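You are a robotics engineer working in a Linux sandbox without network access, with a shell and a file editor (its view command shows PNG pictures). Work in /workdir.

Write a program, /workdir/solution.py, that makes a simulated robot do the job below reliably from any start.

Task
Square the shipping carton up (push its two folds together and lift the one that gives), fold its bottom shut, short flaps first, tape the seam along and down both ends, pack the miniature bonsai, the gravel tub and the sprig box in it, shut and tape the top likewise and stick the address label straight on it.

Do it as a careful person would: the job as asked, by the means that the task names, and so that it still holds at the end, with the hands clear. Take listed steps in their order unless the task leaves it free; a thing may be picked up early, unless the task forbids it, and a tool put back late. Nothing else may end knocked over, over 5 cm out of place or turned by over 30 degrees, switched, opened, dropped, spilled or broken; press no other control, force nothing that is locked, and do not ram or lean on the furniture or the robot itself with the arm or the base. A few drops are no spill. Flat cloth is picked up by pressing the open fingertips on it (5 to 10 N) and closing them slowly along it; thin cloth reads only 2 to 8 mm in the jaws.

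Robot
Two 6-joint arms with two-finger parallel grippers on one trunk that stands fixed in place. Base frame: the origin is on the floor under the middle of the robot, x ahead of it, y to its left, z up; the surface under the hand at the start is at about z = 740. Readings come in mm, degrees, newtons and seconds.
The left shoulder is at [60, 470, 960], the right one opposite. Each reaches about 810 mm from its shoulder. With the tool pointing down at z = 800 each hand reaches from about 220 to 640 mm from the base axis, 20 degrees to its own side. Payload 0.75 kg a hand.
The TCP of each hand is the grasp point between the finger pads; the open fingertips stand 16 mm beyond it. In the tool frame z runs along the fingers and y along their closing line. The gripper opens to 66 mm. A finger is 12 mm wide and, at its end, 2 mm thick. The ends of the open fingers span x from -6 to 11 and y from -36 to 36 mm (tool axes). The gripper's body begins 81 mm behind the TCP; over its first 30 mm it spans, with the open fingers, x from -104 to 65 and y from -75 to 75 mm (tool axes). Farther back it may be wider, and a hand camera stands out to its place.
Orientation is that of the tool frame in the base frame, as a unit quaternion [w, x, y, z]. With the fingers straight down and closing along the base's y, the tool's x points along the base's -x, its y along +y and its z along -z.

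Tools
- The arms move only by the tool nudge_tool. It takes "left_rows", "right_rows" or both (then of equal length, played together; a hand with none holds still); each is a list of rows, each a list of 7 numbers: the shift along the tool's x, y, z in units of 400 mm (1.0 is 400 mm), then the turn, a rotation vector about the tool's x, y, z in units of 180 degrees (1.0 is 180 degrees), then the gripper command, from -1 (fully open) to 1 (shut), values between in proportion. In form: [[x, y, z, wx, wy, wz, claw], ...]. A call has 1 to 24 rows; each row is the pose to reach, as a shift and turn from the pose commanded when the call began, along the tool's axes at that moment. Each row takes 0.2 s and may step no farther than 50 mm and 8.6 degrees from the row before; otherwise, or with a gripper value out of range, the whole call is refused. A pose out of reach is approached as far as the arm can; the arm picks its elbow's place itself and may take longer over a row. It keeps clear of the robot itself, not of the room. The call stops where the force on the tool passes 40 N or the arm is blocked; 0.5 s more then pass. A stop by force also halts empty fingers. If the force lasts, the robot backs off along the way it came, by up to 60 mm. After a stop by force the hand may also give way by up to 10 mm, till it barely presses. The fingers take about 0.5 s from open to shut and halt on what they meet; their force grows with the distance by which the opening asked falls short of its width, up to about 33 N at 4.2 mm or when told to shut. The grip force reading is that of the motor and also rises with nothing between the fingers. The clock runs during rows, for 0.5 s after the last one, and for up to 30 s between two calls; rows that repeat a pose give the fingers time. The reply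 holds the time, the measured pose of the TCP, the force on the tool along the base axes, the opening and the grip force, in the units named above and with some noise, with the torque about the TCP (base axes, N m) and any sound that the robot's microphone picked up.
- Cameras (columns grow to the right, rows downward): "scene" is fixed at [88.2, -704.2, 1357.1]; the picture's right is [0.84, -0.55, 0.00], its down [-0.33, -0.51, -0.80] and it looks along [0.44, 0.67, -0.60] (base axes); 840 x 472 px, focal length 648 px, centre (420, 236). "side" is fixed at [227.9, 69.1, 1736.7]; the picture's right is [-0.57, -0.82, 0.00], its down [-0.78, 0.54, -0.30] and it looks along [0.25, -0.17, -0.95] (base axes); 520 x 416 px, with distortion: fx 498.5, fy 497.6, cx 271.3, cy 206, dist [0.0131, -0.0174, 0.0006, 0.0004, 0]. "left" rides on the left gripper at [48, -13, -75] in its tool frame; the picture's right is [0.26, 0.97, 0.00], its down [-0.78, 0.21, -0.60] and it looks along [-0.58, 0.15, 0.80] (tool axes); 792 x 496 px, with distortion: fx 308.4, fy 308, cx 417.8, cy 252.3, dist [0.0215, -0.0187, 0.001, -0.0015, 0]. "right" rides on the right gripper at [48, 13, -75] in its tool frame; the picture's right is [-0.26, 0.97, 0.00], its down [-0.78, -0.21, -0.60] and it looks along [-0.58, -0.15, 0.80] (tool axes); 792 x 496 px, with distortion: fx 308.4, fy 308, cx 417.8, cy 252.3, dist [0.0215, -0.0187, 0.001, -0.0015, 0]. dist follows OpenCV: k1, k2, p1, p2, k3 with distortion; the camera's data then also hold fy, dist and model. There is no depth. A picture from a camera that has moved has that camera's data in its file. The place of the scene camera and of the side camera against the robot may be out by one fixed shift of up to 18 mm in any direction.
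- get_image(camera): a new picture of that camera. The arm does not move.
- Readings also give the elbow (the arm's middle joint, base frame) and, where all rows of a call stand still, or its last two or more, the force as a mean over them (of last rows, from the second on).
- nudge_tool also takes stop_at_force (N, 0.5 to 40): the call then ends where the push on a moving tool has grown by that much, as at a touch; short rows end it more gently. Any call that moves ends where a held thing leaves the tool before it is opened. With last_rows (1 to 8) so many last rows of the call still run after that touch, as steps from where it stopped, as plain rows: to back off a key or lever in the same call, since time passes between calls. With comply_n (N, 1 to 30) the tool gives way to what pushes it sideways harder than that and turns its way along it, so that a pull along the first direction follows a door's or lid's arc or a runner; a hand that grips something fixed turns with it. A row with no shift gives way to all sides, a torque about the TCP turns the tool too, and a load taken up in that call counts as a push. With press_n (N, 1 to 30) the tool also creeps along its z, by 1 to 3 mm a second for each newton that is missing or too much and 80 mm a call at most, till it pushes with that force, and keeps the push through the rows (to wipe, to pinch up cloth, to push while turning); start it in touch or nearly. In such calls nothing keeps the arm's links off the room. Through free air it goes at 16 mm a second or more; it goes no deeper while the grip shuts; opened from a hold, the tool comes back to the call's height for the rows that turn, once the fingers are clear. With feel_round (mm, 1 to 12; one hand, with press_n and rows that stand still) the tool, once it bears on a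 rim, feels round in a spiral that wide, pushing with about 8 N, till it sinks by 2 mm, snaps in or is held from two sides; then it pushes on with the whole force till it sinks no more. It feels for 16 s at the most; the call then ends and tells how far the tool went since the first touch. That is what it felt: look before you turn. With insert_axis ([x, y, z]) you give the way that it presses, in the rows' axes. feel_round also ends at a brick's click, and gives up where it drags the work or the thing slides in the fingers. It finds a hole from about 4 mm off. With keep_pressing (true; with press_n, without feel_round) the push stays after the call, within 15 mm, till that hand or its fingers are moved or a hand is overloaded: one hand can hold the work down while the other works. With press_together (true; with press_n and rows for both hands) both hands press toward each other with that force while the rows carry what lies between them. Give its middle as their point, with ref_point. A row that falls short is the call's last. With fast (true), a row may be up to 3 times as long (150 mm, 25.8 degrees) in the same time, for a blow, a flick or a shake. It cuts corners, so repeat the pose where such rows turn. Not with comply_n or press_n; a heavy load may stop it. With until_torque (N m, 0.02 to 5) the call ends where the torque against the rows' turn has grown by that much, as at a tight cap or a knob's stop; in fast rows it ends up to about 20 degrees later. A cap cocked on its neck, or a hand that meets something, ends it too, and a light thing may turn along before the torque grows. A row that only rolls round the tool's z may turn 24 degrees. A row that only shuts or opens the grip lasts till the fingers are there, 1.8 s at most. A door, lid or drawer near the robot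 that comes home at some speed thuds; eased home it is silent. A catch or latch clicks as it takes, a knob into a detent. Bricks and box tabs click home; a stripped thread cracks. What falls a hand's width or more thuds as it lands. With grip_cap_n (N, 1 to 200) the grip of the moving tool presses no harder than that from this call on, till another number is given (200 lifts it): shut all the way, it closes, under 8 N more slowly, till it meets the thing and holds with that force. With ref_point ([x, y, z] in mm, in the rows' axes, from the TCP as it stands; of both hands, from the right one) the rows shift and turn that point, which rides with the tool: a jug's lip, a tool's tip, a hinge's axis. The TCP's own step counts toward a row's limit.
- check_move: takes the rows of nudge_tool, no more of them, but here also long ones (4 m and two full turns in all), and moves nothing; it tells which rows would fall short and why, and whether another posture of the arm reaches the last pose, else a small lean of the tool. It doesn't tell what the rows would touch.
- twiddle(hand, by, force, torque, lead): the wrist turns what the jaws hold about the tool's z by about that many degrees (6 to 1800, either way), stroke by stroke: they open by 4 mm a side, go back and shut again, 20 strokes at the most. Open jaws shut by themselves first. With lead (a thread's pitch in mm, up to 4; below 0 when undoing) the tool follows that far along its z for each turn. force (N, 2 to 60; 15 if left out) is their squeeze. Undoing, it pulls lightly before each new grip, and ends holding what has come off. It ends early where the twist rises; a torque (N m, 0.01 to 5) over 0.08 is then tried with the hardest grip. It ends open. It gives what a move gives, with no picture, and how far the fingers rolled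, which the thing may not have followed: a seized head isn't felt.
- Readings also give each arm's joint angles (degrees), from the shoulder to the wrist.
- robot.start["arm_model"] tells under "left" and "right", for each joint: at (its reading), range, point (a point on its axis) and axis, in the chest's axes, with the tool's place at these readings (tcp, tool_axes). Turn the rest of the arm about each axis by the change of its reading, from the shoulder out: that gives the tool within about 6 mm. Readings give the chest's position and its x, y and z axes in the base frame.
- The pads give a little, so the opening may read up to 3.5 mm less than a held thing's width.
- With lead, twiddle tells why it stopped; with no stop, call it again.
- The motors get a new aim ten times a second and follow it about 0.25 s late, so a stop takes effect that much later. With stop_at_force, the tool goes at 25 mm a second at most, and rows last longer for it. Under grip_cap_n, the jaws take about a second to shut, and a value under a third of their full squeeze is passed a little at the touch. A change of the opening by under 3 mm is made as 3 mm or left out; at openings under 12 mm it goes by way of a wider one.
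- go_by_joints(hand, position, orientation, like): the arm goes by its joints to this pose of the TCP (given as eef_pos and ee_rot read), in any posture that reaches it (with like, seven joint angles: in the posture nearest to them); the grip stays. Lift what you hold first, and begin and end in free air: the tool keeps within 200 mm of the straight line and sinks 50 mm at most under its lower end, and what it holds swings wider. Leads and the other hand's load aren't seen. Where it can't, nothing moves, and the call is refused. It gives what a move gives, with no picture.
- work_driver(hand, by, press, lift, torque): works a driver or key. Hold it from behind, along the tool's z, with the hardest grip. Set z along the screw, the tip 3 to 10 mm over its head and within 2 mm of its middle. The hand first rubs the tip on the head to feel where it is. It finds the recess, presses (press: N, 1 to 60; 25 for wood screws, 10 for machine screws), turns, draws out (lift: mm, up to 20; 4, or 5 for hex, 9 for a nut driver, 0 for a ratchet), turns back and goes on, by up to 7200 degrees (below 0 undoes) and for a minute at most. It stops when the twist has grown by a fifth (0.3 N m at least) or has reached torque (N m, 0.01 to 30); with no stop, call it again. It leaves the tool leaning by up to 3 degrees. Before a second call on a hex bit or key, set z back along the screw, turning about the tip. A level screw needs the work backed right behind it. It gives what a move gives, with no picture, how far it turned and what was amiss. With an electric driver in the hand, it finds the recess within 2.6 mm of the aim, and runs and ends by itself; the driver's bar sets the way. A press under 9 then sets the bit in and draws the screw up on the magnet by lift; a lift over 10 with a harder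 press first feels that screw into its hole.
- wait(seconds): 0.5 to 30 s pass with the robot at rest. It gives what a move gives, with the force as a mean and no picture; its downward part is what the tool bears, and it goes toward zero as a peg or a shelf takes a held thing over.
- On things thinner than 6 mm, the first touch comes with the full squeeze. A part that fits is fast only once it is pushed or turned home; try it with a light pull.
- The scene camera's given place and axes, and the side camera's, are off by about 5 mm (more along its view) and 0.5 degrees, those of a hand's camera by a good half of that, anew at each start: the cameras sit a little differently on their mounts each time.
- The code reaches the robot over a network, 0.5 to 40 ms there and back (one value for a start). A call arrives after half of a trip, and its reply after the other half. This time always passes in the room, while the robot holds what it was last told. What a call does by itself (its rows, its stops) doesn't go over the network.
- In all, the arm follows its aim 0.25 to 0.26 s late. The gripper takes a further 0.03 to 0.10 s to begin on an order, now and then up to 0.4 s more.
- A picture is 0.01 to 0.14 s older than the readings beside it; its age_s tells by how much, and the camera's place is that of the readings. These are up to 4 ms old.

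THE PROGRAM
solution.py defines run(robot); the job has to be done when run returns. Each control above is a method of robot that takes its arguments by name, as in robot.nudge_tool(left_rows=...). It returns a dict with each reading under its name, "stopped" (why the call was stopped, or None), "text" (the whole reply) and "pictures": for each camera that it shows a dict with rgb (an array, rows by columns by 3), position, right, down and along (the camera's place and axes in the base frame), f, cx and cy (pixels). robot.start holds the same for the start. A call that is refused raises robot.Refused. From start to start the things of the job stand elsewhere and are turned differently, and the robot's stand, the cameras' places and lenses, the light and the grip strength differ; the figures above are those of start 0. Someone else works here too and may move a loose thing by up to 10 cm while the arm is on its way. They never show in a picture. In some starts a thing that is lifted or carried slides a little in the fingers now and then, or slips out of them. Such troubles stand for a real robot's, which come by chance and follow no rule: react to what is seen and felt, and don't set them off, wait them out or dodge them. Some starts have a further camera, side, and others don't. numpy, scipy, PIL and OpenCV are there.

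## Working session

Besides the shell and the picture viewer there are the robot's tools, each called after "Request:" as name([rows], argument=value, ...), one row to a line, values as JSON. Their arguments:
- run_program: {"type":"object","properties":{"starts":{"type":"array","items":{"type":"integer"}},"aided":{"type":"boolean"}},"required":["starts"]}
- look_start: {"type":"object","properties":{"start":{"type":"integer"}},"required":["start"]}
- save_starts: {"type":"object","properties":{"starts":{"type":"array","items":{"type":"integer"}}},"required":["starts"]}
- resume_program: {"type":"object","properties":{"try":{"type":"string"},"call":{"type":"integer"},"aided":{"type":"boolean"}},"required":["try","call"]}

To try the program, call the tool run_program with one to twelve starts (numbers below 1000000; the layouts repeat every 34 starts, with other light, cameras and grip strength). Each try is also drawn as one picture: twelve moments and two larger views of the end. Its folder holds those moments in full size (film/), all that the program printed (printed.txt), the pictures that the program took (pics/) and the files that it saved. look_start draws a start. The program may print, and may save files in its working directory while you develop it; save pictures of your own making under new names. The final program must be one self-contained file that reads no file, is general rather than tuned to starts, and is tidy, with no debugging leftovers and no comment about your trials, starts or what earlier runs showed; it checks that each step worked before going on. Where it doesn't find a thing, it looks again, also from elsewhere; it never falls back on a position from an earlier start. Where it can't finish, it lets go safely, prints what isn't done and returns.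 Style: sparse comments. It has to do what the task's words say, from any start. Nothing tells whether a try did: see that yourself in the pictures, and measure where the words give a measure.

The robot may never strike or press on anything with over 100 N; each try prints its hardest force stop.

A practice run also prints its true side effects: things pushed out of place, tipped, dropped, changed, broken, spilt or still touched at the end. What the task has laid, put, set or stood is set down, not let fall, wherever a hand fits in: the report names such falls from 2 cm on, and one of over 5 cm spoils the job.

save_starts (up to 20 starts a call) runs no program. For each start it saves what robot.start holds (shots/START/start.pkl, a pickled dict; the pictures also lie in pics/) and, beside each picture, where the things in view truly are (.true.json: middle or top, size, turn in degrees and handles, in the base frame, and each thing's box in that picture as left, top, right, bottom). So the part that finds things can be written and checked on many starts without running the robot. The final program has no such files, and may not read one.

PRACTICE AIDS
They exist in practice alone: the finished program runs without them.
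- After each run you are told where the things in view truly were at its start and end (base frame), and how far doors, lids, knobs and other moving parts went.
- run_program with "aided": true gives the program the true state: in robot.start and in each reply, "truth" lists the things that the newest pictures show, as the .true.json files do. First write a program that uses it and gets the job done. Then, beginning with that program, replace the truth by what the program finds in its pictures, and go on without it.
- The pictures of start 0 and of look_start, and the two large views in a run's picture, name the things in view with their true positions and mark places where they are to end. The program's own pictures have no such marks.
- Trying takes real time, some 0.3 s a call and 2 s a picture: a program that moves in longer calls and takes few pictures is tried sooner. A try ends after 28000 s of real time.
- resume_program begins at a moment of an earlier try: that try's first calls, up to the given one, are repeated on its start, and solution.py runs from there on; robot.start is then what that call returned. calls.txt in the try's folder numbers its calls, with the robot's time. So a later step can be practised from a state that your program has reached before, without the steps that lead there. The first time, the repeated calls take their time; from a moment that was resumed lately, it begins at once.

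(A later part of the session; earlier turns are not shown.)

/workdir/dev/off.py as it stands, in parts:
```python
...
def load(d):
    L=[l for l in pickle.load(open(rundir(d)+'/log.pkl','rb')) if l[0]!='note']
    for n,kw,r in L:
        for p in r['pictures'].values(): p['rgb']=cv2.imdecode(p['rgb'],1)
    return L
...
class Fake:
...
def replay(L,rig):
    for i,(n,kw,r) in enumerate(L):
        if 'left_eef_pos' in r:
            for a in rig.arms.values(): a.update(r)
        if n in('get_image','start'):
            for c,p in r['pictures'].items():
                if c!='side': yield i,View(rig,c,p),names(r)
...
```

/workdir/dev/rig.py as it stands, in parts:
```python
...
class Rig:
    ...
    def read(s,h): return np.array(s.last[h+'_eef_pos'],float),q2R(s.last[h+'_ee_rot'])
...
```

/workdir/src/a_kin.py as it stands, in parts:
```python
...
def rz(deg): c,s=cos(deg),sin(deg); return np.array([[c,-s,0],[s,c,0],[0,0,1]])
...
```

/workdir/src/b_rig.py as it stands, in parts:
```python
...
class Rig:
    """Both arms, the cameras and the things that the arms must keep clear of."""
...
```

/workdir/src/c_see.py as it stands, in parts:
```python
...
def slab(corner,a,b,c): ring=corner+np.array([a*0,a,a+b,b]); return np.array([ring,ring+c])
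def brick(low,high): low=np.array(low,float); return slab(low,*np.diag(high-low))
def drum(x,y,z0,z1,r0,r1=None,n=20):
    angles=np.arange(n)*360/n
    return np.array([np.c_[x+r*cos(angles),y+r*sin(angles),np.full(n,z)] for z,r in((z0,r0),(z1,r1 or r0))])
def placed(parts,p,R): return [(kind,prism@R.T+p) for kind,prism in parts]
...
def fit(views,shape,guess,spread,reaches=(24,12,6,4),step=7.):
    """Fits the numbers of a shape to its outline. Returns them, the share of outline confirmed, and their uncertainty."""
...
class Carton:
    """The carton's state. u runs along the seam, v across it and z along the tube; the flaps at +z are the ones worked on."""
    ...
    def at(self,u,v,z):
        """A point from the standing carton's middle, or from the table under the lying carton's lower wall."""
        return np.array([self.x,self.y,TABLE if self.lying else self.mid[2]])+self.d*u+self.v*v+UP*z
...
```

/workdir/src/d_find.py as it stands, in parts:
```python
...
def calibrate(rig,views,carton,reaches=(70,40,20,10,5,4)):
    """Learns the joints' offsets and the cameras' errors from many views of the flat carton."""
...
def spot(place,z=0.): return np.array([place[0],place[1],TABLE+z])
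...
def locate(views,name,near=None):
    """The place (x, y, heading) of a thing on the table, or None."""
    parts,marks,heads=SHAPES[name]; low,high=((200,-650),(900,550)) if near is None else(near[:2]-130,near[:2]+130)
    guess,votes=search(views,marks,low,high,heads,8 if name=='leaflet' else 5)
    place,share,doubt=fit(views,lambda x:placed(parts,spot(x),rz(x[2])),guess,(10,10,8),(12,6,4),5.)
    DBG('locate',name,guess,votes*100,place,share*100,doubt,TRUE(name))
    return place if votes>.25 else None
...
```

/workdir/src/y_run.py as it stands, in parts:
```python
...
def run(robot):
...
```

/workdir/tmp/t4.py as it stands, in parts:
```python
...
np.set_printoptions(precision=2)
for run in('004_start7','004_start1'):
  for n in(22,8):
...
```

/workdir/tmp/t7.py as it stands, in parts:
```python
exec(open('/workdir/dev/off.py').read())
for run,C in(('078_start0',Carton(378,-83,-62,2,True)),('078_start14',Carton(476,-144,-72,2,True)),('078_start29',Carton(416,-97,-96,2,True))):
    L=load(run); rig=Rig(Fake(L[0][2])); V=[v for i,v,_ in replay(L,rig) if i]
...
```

View /workdir/tmp/m.png

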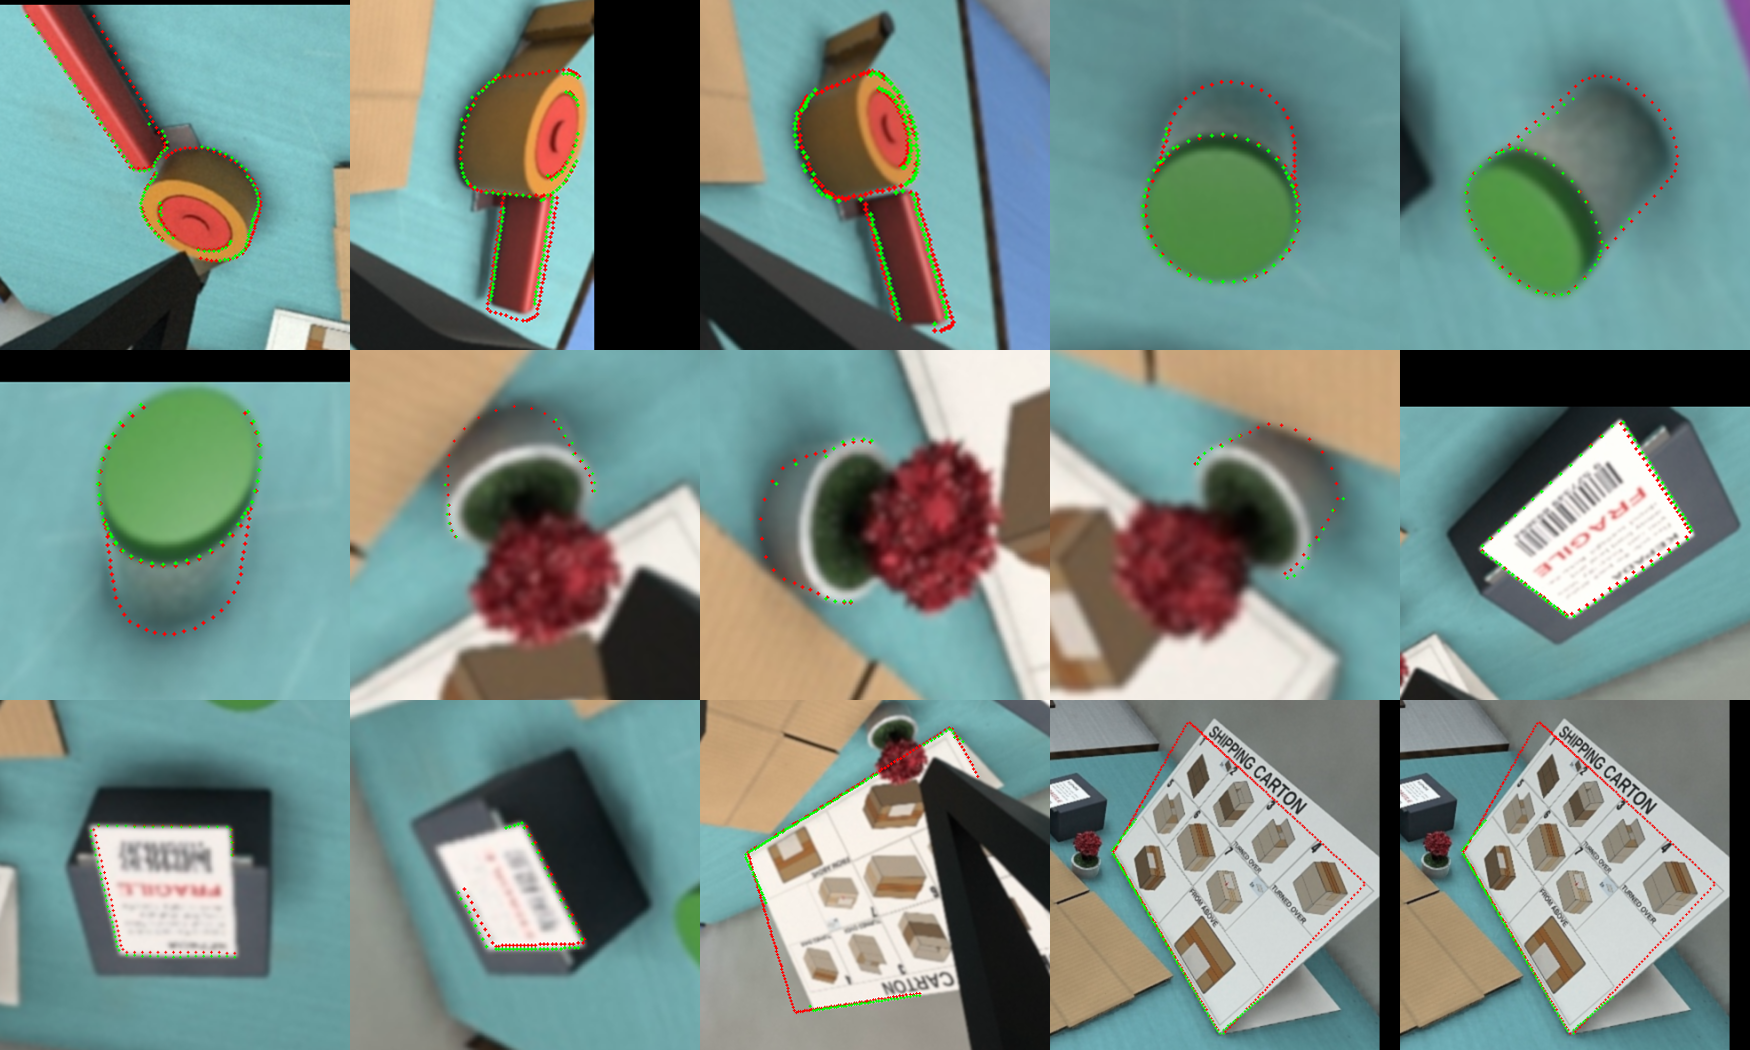

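```bash
cd /workdir && cat > tmp/t8.py <<'E'
exec(open('/workdir/dev/off.py').read())
def TRUE(n): return ''
for run,C,gun,bon in(('078_start14',Carton(476,-144,-72,2,True),(483,-571,25),(618,-74)),('078_start0',Carton(378,-83,-62,2,True),(552,-476,11),(362,198)),('004_start7',Carton(450,-55,-90,2,True),(464,-456,10),(456,315))):
    L=load(run); rig=Rig(Fake(L[0][2])); V=[v for i,v,_ in replay(L,rig) if i]; C2,q=calibrate(rig,V,C); M=rz(C2.head-C.head); to=lambda p:(M@(spot(p)-C.at(0,0,0))+C2.at(0,0,0))
    g=to(gun); R=rz(gun[2]+C2.head-C.head)
    sh=lambda x:placed([('red',brick(x[0:3],x[3:6])),('card',drum(x[6],x[7],x[8],x[9],x[10])),('red',drum(x[6],x[7],x[9]-1,x[9]+.5,x[11]))],g,R)
    print('gun',*fit(V,sh,[-150,-28,14,-22,-6,44,41,10,5,53,55,37],[4]*12,(8,5,3,3),4.)[:2])
    sh=lambda x:placed([('white',drum(0,0,x[2]-2,x[2],x[3])),('red',drum(x[4],x[5],x[6]-x[7]*.8,x[6],x[8]*.6,x[8])),('red',drum(x[4],x[5],x[6],x[6]+x[7]*.8,x[8],x[8]*.6))],spot(x),np.eye(3))
    x,q,_=fit(V,sh,[*to(bon)[:2],30,27,0,0,64,22,24],[4]*9,(8,5,3,3),4.); print('bonsai',x[:2]-to(bon)[:2],x[2:],q)
    p=locate(V,'leaflet'); sh=lambda x:placed([('white',slab(np.array([-x[5],-96,0.]),np.array([2*x[5],0,0.]),np.array([0,x[3],x[4]]),np.array([0,2,0.])))],spot(x),rz(x[2]))
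    print('leaflet',*fit(V,sh,[*p,130,265,210],[9,9,4,30,9,4],(16,8,5,3),9.)[:2])
    p=locate(V,'label',np.array({'14':[595,84],'t0':[607,207],'t7':[555,220]}[run[-2:]])); sh=lambda x:placed([('white',brick((-x[3],-x[4],x[5]-.5),(x[3],x[4],x[5])))],spot(x),rz(x[2]))
    print('label',*fit(V,sh,[*p,38,57,75],[9,9,4,3,3,3],(8,5,3),5.)[:2])
E
python3 tmp/t8.py
```

```text
gun [-155.2  -25.9   12.3  -26.    -7.8   43.1   33.4   10.8    0.9   53.9   54.    37.9] 0.891869918699187
bonsai [ 0.8 -1.5] [28.6 27.5 -0.8  0.2 66.2 20.1 26.3] 0.6767091541135574
leaflet [ 802.9 -230.5  -86.7  145.5  264.9  211.1] 0.8663865546218488
label [599.4  85.3 -73.5  38.4  58.3  76.8] 0.9690189328743546
gun [-149.7  -26.1   13.9  -21.    -7.9   44.3   39.2    9.2    0.1   54.2   53.5   37.9] 0.8947001394700139
bonsai [-0.9  0.1] [27.9 27.1 -0.2  0.1 65.4 20.7 25.6] 0.6625
leaflet [ 791.8 -114.3  -89.7  143.8  264.9  211.3] 0.8281653746770026
label [604.2 210.7 -88.3  38.6  58.2  75.8] 0.9537712895377128
gun [-152.6  -28.1   12.1  -22.4  -11.2   43.7   36.5    8.3    4.9   53.2   54.1   38.3] 0.844574780058651
bonsai [-0.8 -1.9] [28.5 26.6  0.3 -2.5 64.6 20.4 25.2] 0.6298342541436464
leaflet [ 817.9 -141.4  -89.5  147.5  264.7  213.8] 0.8616101131071191
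label [555.1 228.6 -89.   37.8  57.4  75.5] 0.7509578544061303
```

```bash
cd /workdir && ls runs/041* runs/043*| head -30; for r in 037 038 041 043; do echo "## $r"; head -c 2500 runs/$r*/out.txt | cut -c1-150; done; for r in 041; do f=$(ls runs/$r*/*.py 2>/dev/null | head -1); [ -n "$f" ] && sed -n '/^def fold/,$p' $f; done
```

```text
runs/041_start7:
calls.txt
film
film.png
log.pkl
out.txt
pics
printed.txt
solution.py
state.pkl

runs/043_start7:
calls.txt
film
film.png
log.pkl
out.txt
pics
printed.txt
solution.py
state.pkl
## 037
table #10 l:308,-66,779 e0,-3,9 F-7,14,15 r:341,-327,776 e1,-2,6 F-8,-10,20 | lw2.0 C450,-55,742 y-90 t0 
{'left': np.float64(0.473309326662843), 'right': np.float64(-2.3943412180119594)}
in #17 l:325,-64,786 e-2,-1,1 F-2,3,3 r:340,-327,776 e1,-3,5 F-11,-13,24 | lw2.0 C453,-55,742 y-91 t0 
7.033518042434366
pin #19 l:328,-64,782 e0,-1,6 F-2,3,4 r:341,-327,776 e1,-3,5 F-11,-13,25 | lw2.0 C453,-55,742 y-91 t0 
3.7851857971453455
under #22 l:328,-65,783 e1,-2,6 F-2,2,4 r:344,-309,777 e5,-8,3 F-2,-9,10 | lw2.0 rw2.0 C454,-56,742 y-91 t0 
0.7932251317265582
t4 #24 l:329,-65,783 e1,-2,6 F-1,3,3 r:339,-299,784 e0,-2,-2 F2,-2,-5 | kb-0.1 fb-0.1 lw4.8 rb0.6 rw4.8 C454,-56,742 y-91 t0 
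t8 #26 l:329,-64,783 e2,-1,6 F-1,3,5 r:339,-295,792 e0,-2,-3 F2,-2,-5 | kb-0.8 fb-0.6 lw8.0 rb1.4 rw8.0 C455,-55,742 y-91 t0 
t12 #28 l:330,-65,783 e2,-1,6 F-1,4,5 r:339,-291,802 e-1,-3,-3 F2,-2,-7 | kb-1.2 fb-1.2 lw11.1 rb2.0 rw11.1 C455,-55,742 y-91 t0 
t16 #30 l:330,-65,783 e2,-1,6 F-2,3,6 r:338,-289,811 e-1,-3,-3 F2,-2,-5 | kb-1.7 fb-1.9 ft0.3 lw13.9 rb2.6 rw13.9 C455,-55,743 y-91 t1 
t20 #32 l:330,-65,783 e2,-2,6 F-2,3,6 r:340,-286,820 e1,-3,-3 F3,-1,-6 | kb-2.1 fb-2.3 ft0.4 lw16.9 rb3.1 rw17.0 C455,-55,744 y-91 t1 
lout #35 l:293,-62,785 e1,1,0 F1,-2,-3 r:337,-284,820 e-2,-1,-3 F1,-1,-4 | kb-2.1 fb-1.6 lw7.1 rb2.6 rw7.1 C455,-51,751 y-91 t5 
rout #38 l:293,-62,786 e1,1,0 F2,-3,-3 r:340,-329,783 e1,1,-1 F-2,1,2 | kb-1.3 fb-0.7 lw2.7 rb1.3 rt0.2 rw2.7 C453,-58,742 y-90 t0 
wait #40 l:293,-62,787 e0,1,2 F1,-2,-2 r:341,-330,783 e2,0,0 F-1,1,0 | kb-1.3 fb-0.7 lw2.7 rb1.3 rt0.2 rw2.7 C453,-58,742 y-90 t0 
## 038
more #35 l:331,-65,784 e3,-2,7 F-4,6,9 r:340,-283,828 e1,-4,-4 F3,-3,-7 | kb-2.4 fb-2.3 ft0.4 lw18.8 rb3.5 rw18.8 C456,-55,745 y-91 t1 
more #37 l:332,-66,787 e4,-3,10 F-2,3,8 r:340,-280,835 e0,-6,-6 F0,-5,-7 | kb-3.0 fb-2.4 ft0.8 lw18.2 rb4.1 rw18.2 C456,-55,747 y-91 t2 
free #41 l:304,-63,788 e1,0,0 F1,-3,-3 r:339,-322,791 e0,1,-2 F-2,1,2 | kb-1.3 fb-0.6 lt-0.1 lw5.0 rb1.3 rw5.0 C448,-67,742 y-89 t0 
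set #51 l:446,67,752 e0,0,1 F1,0,3 r:453,-355,760 e0,-1,-1 F4,1,-3 | kb-1.3 fb-0.6 ft0.6 lt-0.1 lw5.0 rb1.3 rw5.0 C448,-67,742 y-89 t0 
touch #54 l:451,62,752 e5,7,1 F-5,8,7 r:454,-338,762 e1,-1,0 F-3,-1,1 | kb-1.3 ft0.6 lt-0.1 lw5.0 rb1.3 rw5.0 C448,-67,742 y-89 t0 
t8 #56 l:446,54,753 e0,-1,1 F-2,7,2 r:455,-338,763 e2,-9,0 F-2,-5,1 | kb-1.3 fb-0.1 lt-0.1 lw5.2 rb1.3 rw5.2 C450,-70,742 y-89 t0 
t10 #58 l:446,54,752 e0,-1,1 F0,6,3 r:455,-337,765 e3,-16,-3 F0,-6,-3 | kb-1.3 fb-0.1 lt-0.1 lw6.2 rb1.3 rw6.2 C453,-70,742 y-90 t0 
t15 #60 l:445,55,752 e-1,-1,1 F-1,7,6 r:457,-336,778 e4,-19,-3 F-1,-8,-3 | kb-1.3 fb0.1 lt-0.1 lw11.1 rb1.3 rw11.1 C454,-70,742 y-90 t0 
t25 #62 l:447,55,752 e1,0,1 F-1,7,2 r:457,-331,803 e5,-21,-2 F0,-9,-2 | kb-1.3 fb0.1 lt-0.1 lw15.0 rb1.3 rw15.0 C455,-69,746 y-90 t2 
t45 #64 l:447,56,752 e1,1,1 F-3,9,2 r:458,-301,848 e6,-17,0 F0,-8,1 | kb-1.3 fb0.1 ft0.6 lt-0.1 lw41.4 rb1.3 rw41.4 C456,-68,742 y-90 t0 
t70 #66 l:445,53,753 e-1,-2,1 F0,4,-1 r:456,-239,886 e5,-8,2 F-3,-5,1 | kb-1.2 fb0.1 ft0.6 lt-0.1 lw72.0 rb1.3 rw72.0 C454,-72,742 y-90 t0 
t90 #68 l:444,53,752 e-1,-2,1 F-1,5,1 r:452,-186,893 e2,-4,0 F-4,-4,1 | kb-1.2 fb0.1 ft0.6 lt-0.1 lw80.0 rb1.3 rt0.1 rw80.0 C455,-70,766 y-90 t12 
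t100 #70 l:445,53,752 e-1,-2,1 F0,3,3 r:459,-170,892 e10,-15,2 F-5,-10,3 | kb-1.2 fb0.1 ft1.1 lt-0.1 lw74.2 rb1.3 rt0.1 rw74.2 C456,-64,786 y-89 t23 
rel #72 l:441,68,752 e-5,-8,1 F0,-3,1 r:451,-223,889 e1,-1,-1 F5,4,-1 | kb-1.2 fb0.1 ft1.2 lt-0.1 lw50.5 rb1.3 rw50.5 C453,-52,778 y-89 t19 
## 041
lean #69 l:444,53,753 e-2,-2,1 F2,4,-1 r:457,-241,888 e6,-9,7 F-4,-7,6 | kb-1.2 fb0.1 ft0.6 lt-0.1 lw70.2 rb1.3 rt0.1 rw70.2 C454,-72,742 y-90 t0 
t82 #71 l:444,54,752 e-1,-1,1 F0,1,1 r:457,-210,896 e6,-8,7 F-3,-6,7 | kb-1.2 fb0.1 ft0.6 lt-0.1 lw82.7 rb1.3 rt0.1 rw82.7 C455,-72,742 y-90 t0 
t90 #73 l:445,54,752 e-1,-1,1 F-3,3,3 r:457,-186,898 e6,-5,7 F-3,-6,5 | kb-1.2 fb0.1 ft0.6 lt-0.1 lw92.1 rb1.3 rt0.1 rw92.1 C455,-72,742 y-90 t0 
t98 #75 l:445,54,752 e-1,-1,1 F0,1,1 r:457,-168,896 e6,-9,8 F-6,-9,7 | kb-1.2 fb0.1 ft0.6 lt-0.1 lw98.8 rb1.3 rt0.1 rw98.8 C455,-72,743 y-90 t0 
t106 #77 l:445,55,752 e-1,0,1 F-2,4,4 r:463,-158,886 e12,-19,2 F-5,-11,4 | kb-1.2 fb0.1 ft0.6 lt-0.1 lw116.3 rb1.3 rt0.1 rw116.3 C458,-98,747 y-89 t3 
free #81 l:448,84,901 e2,-1,-1 F3,-2,-2 r:451,-344,886 e0,0,-2 F2,1,-2 | kb-1.2 lt-0.1 lw61.8 rb1.3 rt0.1 rw61.8 C454,-88,742 y-90 t0 
## 043
free #80 l:446,75,896 e0,0,-5 F0,0,-3 r:452,-346,931 e1,-1,-3 F0,0,-3 | kb-1.2 lt-0.1 lw47.9 rb1.3 rt0.1 rw47.9 C453,-71,742 y-90 t0 
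47.9 10.102293529586376 [ 449.1    6.7 1000. ]
pinch #87 l:333,-110,865 e0,-1,1 F0,0,0 r:453,-346,934 e2,-1,1 F1,1,-1 | kb-3.9 fb0.3 lw46.6 rb1.2 rt0.1 rw46.6 C453,-64,748 y-91 t3 
half #89 l:378,-55,1005 e3,1,-3 F0,1,-3 r:453,-346,934 e2,-1,1 F1,1,-1 | kb-3.1 fb0.3 lw47.6 rb1.2 rt0.1 rw47.6 C386,-3,838 y-93 t44 
up #91 l:451,10,995 e2,3,-5 F-8,6,-3 r:453,-346,934 e2,-1,1 F1,0,-1 | kb-2.4 fb0.3 lt-0.1 lw51.9 rb1.2 rw51.9 C324,53,881 y-94 t93 
down #93 l:454,10,993 e4,3,0 F6,-3,8 r:453,-346,934 e2,-1,1 F1,1,-1 | kb-1.9 fb0.3 lt-0.1 lw51.9 rb1.2 rw51.9 C324,51,881 y-94 t95 
both #98 l:451,9,993 e2,2,0 F2,0,4 r:322,-22,992 e3,-1,2 F0,-1,0 | kb-2.8 kt-0.1 fb-4.4 ft1.4 lw52.7 rb1.4 rt0.1 rw52.7 C321,50,880 y-95 t94 
t90 #100 l:459,38,993 e-5,-5,0 F7,-8,3 r:294,-74,991 e-2,1,1 F2,4,1 | kb-3.8 kt0.6 fb-2.8 ft1.4 lw86.4 rb1.4 rt0.1 rw86.4 C294,-2,878 y-94 t93 
t120 #102 l:456,68,993 e-3,-5,0 F7,-6,2 r:301,-119,991 e-4,1,1 F4,5,0 | kb-3.6 kt0.5 fb-2.5 lt-0.1 lw115.1 rb1.0 rt0.1 rw115.1 C300,-47,877 y-94 t92 
t148 #104 l:439,90,993 e-1,-6,0 F7,-9,2 r:323,-147,991 e-10,7,1 F-4,3,1 | kb-2.7 kt0.4 fb-2.3 lt-0.1 lw135.0 rb-2.7 rt0.1 rw135.0 C317,-75,877 y-91 t9
t100 #107 l:461,54,994 e-3,1,1 F-7,5,0 r:295,-91,991 e-1,-1,1 F-2,-3,0 | kb-3.7 kt1.5 fb-2.2 ft1.4 lw99.9 rb-1.5 rt0.1 rw99.9 C295,-18,878 y-95 t92 
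rel #109 l:462,54,994 e-2,1,1 F-7,4,-1 r:294,-90,992 e-2,0,2 F-2,-1,0 | kb-3.6 kt1.8 fb-1.3 ft1.4 lw95.9 rb-1.8 rt0.1 rw95.9 C295,-9,879 y-95 t93 
rel #111 l:462,54,991 e-3,1,-2 F-7,4,-2 r:294,-90,992 e-2,0,2 F-2,-1,0 | kb-1.4 kt1.6 fb-1.3 lt-0.1 lw94.4 rb-1.4 rt0.1 rw94.4 C294,-7,871 y-94 t90 
def fold(c,d,t): a=np.radians(t); return c+d*(110+150*np.cos(a))+UP*(3.5+150*np.sin(a))
def main(b):
    b.look('scene'); c,d,v=cframe(b); pr,RR=b.aim('right'); pl,RL=b.aim('left'); b.push['left']=d*2
    f0=fold(c,d,70)+d*3
    def at(t,lean,off=0):
        M=ex(v*np.radians(lean)*np.sign(np.cross(v,UP)@-d)); return fold(c,d,t)+d*(3+off)+M@(pr-f0),M@RR,None
    b.play({'right':[at(70,l) for l in(6,12,18,24)]}); S(b,'lean','scene')
    for ts in((74,78,82),(86,90),(94,98),(102,106)):
        b.play({'right':[at(t,24) for t in ts],'left':[(pl,RL,None)]}); S(b,f't{ts[-1]}','scene')
    b.wait(2); b.push['left']=np.zeros(3)
    b.play({'right':[at(t,24*min(1,(t-30)/40),(106-t)*.3) for t in range(100,34,-5)],'left':[(pl,RL,None)]})
    b.play({'right':b.line('right',b.aim('right')[0]+d*20+UP*60),'left':b.line('left',pl-d*30+UP*150)}); S(b,'free','scene')
```

```bash
cd /workdir && for r in 044 066 068 070 073 074 075; do echo "## $r"; sed -n '/^def main/,$p' runs/$r*/solution.py | cut -c1-260 | head -14; done; echo; cut -c1-170 runs/070*/out.txt | tail -28
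```

```text
## 044
def main(b):
    b.look('scene'); B=tbox(b); pl,RL=b.aim('left'); pr,RR=b.aim('right')
    b.play({'right':b.line('right',pr-RR[:,2]*60+UP*40),'left':[(pl,RL,0)]*4}); b.jmove('right',np.array([330,-330,1050.]),orient(40,60,0),0)
    N=Box((400,-95),-52,B.c[2]); M=rz(np.radians(N.head-B.head)); b.move('left',pl+UP*14); p=N.c+M@(pl-B.c)
    b.move('left',p+UP*14,M@RL,step=20); b.move('left',p,step=5); b.grip('left',44); S(b,'placed','scene')
    b.move('left',p-(M@RL)[:,2]*45+UP*30,g=44); B=tbox(b); print(B.c,B.head)
    def short(h,a,off=5):
        R=orient(B.head+(0 if h=='left' else 177),52+22*a/135,-120 if h=='left' else 120); return tip(B.flap(h[0],a,44,off),R),R,0
    b.play({h:b.jline(h,short(h,0,25)[0]+UP*60,short(h,0)[1],0) for h in HANDS})
    b.play({h:b.line(h,short(h,0,25)[0]) for h in HANDS}); b.settle(*HANDS); S(b,'set','scene')
    for a0,a1 in((0,45),(45,90),(90,120),(120,142)):
        b.play({h:[short(h,a) for a in np.linspace(a0,a1,6)] for h in HANDS}); S(b,f'a{a1}','scene')
    b.wait(2); b.play({h:[short(h,a) for a in np.linspace(142,60,6)] for h in HANDS})
    b.play({h:b.line(h,b.aim(h)[0]+UP*70) for h in HANDS}); S(b,'short','scene')
## 066
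def main(b):
    b.look('scene'); B=tbox(b); B.c+=B.d*3; world(b,B,60)
    c0=B.at(0,0,-11); h0=B.head-DIAG; c2=np.array([390,-40,740+70.]); h2=-70; best=[]
    for h in HANDS:
        p,R,g=cage(h,c0,h0,0,1,{h:0}); print([(np.array([x@B.d,x@B.v])) for x in(p+R@[6,y,16]-B.c for y in(-g/2,g/2))])
    def path(h,way,first):
        P=[cage(h,c0+UP*z,h0,0,way,first) for z in(0,15,30,50)]
        for t in np.linspace(0,1,31)[1:]:
            c=c0+(c2-c0)*t; c[2]=911+30*np.sin(np.pi*t)-25*t*t; P.append(cage(h,c,h0+(h2-h0)*t,180*t,way,first))
        return P+[cage(h,c2+UP*z,h2,180,way,first) for z in(55,35,20,10,4,0)]
    for way in(1,-1):
        o=[max(((posture(h,path(h,way,{h:f}))[0],f) for f in(0,180))) for h in HANDS]; print(way,o); best.append((min(o)[0],way,{h:x[1] for h,x in zip(HANDS,o)}))
    _,way,first=max(best,key=lambda x:x[0]); P={h:path(h,way,first) for h in HANDS}
    for h in HANDS: travel(b,h,*cage(h,c0,h0,0,way,first,45),P[h])
## 068
def main(b):
    b.look('scene'); B=tbox(b); B.c+=B.d*3; world(b,B,60); turn(b,B,(385,5),-60)
    B=tbox(b); B.c-=B.d*3; B.c[2]=797.2; print(B.c,B.head); splay(b,B,Box((378,12),-80,797.2))
## 070
def main(b):
    b.look('scene'); B=tbox(b); print(B.c,B.head); b.look('side'); pack(b,B,'miniature bonsai'); b.look('scene'); B=tbox(b)
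    B=short_flaps(b,B,{'left':150,'right':110}); crease(b,B,'k',-20)
    b.push['right']=np.zeros(3); b.move('right',b.aim('right')[0]+UP*110+B.d*30,step=15); S(b,'R off','scene'); world(b,B); travel(b,'right',np.array([400,-470,1000.]),orient(0,60,0))
    crease(b,tbox(b),'f',-20,Box((372,-166),-50,797.2)); b.look('side')
## 073
def main(b):
    b.look('scene'); B=tbox(b); print(B.c,B.head); capture(b,B)
    if min(t['now'] for n,t in truth(b).items() if 'top flap' in n)<86: return
    B=tbox(b); print(B.c,B.head); world(b,B,60); pick_gun(b,(469,-460,769),9); gun_in_hand(b); tape(b,B)
## 074
def main(b):
    b.look('scene'); B=tbox(b); gun_in_hand(b); tape(b,B); put_gun(b,B)
    world(b,B,60); travel(b,'left',(400,250,1000),orient(-20,80,0),66); S(b,'end','scene'); b.look('side')
## 075
def main(b):
    h='left'; b.look('scene'); B=tbox(b); world(b,B,60); e=np.array([498,220,815.]); d=np.array([1,0,0.])
    for ro in(90,-90):
        R=orient(0,20,ro); RB=orient(B.head,20,ro); print(ro,posture(h,[(e-d*50,R),(e,R),(e+UP*100-d*50,R),(B.at(-57,25,60),RB)]))
    R=orient(0,20,RO); grab=e+d*17-R[:,2]*16
    travel(b,h,grab-d*60,R,36,[(grab,R)]); b.settle(h); LB(b,'before',['left','scene'])
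    b.move(h,grab-d*25,step=12); b.settle(h); b.move(h,grab,step=8); b.settle(h); LB(b,'at',['left','scene']); b.grip(h,0,4); LB(b,'grip',['left','scene'])
    for x,z in((10,8),(25,25),(45,45),(70,70),(100,110)):
        b.move(h,grab-d*x+UP*z,step=5); LB(b,f'peel{x}',['left','scene'])
RO=-90

out #548 l:379,-19,981 e-2,-1,5 F-1,1,-2 | kb90.2 kt-21.2 fb90.2 ft-20.1 lt-0.1 lw87.4 rb89.9 rt-1.1 rw87.4 C454,12,797 y-81 t90 
(array([12.9,  1.5, -8.3]), 5, 164.0)
(np.float64(39.4243444489711), array([ 32.4,  25.7, 127.2, 128.2,  72.5, -69.1]))
(np.float64(33.15104253919079), array([ 24.2,  34.2, 108.1, 102.2,  80.8, -53.3]))
edge #563 l:376,35,901 e3,0,9 F-2,1,4 r:383,-37,902 e-2,5,10 F-4,-1,6 | kt-21.2 fb90.2 ft-20.1 lb89.9 lt58.4 lw87.4 rb89.9 rt53.6 rw87.4 C454,12,797 y-81 t90 
rel #565 l:366,88,975 e2,0,0 F3,-3,-3 r:396,-95,974 e3,0,-1 F3,2,-2 | kt-21.2 fb90.2 ft-20.1 lb89.9 lt27.2 lw87.4 rb89.9 rt24.5 rw87.4 C454,12,797 y-81 t90 
(np.float64(25.852194441296383), array([ 41.3,  12.1, 109.7,  39.9,  35.9,  52. ]))
(np.float64(35.69860743249423), array([ 36.1,  16.2, 103.5,  42.6,  50.7,  32.1]))
a60 #570 l:368,70,898 e1,1,2 F-4,5,3 r:360,-79,900 e0,1,4 F-4,-4,3 | kt-21.2 fb90.2 ft-20.1 lb89.9 lt56.4 lw87.4 rb89.9 rt50.4 rw87.4 C454,12,797 y-81 t90 
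a100 #572 l:368,65,865 e1,-4,4 F0,-1,4 r:359,-76,863 e-2,5,2 F0,3,6 | kt-21.2 fb90.2 ft-20.1 lb89.9 lt93.6 lw87.4 rb89.9 rt87.8 rw87.4 C454,12,797 y-81 t90 
a150 #574 l:363,82,834 e-1,-4,1 F0,-2,2 r:359,-81,854 e-1,1,1 F-1,2,4 | kb90.2 kt-21.2 fb90.2 lb89.9 lt141.6 lw87.4 rb89.9 rt99.0 rw87.4 C454,12,797 y-81 t90 
short #578 l:363,86,996 e-1,0,0 F0,0,-2 r:360,-80,863 e0,-1,-2 F0,0,0 | kb90.1 kt-21.2 fb90.1 ft-20.1 lb89.8 lt85.9 rb89.8 rt86.9 rw87.4 C454,12,797 y-81 t90 
(np.float64(35.09267531754725), array([ 17.3,  29.3, 108.2, -84.2, -65.5,  64.5]))
pinch #590 l:460,94,907 e-1,0,0 F0,-1,0 | kb90.1 kt-21.2 fb90.1 ft-20.7 lt85.9 lw87.4 rb89.8 rt83.4 rw87.4 C454,12,797 y-81 t90 
2.4
a20 #592 l:423,88,907 e1,-1,1 F2,-2,9 | kb90.1 kt-21.2 fb90.1 ft18.5 lt86.6 lw87.9 rb89.8 rt82.7 rw87.9 C454,12,797 y-81 t90 
a45 #594 l:401,84,893 e0,-1,0 F0,1,13 | kb90.1 kt-21.2 ft45.6 lb89.8 lt88.3 lw88.0 rb89.7 rt84.7 rw88.0 C454,12,797 y-81 t90 
a70 #596 l:389,83,876 e1,0,3 F-1,-1,18 | kb90.1 kt-21.2 ft67.3 lb89.7 lt91.1 lw88.0 rb89.7 rt87.5 rw88.0 C454,12,798 y-81 t90 
out #601 l:387,146,910 e2,0,1 F3,-2,-3 | kb90.0 kt-21.2 fb90.0 ft37.0 lt88.1 lw87.9 rb89.7 rt83.0 rw87.9 C454,11,797 y-81 t90 
R off #603 l:386,147,910 e2,0,1 F3,-2,-2 r:366,-108,974 e1,1,-1 F0,0,-2 | kb90.0 kt-21.2 fb90.0 ft37.0 lb89.7 lt88.1 lw87.9 rt83.0 rw87.9 C454,11,797 y-81 t90 
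(np.float64(6.517729517143152), array([ 46.8,   8.1, 149.7, -34.1, -56.9,  -8. ]))
pinch #613 l:270,64,906 e0,0,0 F1,-2,0 | kb90.0 kt-20.4 fb90.0 ft36.8 lb89.7 lt88.1 lw87.9 rt82.9 rw87.9 C454,11,797 y-81 t90 
2.6
moved #619 l:242,-164,907 e-2,-1,0 F1,-5,-1 | kb90.0 kt-20.2 fb90.0 ft36.3 lb89.7 lt88.1 lw87.9 rt82.8 rw87.9 C426,-116,797 y-50 t90 
a20 #621 l:269,-139,907 e-6,-1,1 F0,-5,8 | kb90.0 kt17.7 fb90.0 ft32.9 lb89.7 lt86.4 lw88.9 rt83.4 rw88.9 C427,-117,797 y-50 t90 
a45 #623 l:286,-125,893 e-4,0,0 F-1,0,15 | kb90.0 kt45.6 fb90.0 ft32.4 lb89.7 lt86.4 lw89.8 rb89.7 rt86.7 C428,-119,797 y-50 t90 
a70 #625 l:295,-118,874 e-5,-1,1 F0,1,16 | kb90.0 kt69.6 fb90.0 ft32.4 lb89.7 lt88.8 lw89.8 rb89.7 rt88.4 C428,-119,797 y-50 t90 
out #630 l:253,-72,909 e-2,0,-1 F1,-4,-3 | kb90.0 kt39.1 fb90.0 ft32.4 lb89.7 lt85.9 lw89.8 rt86.0 C428,-119,797 y-50 t90 
```

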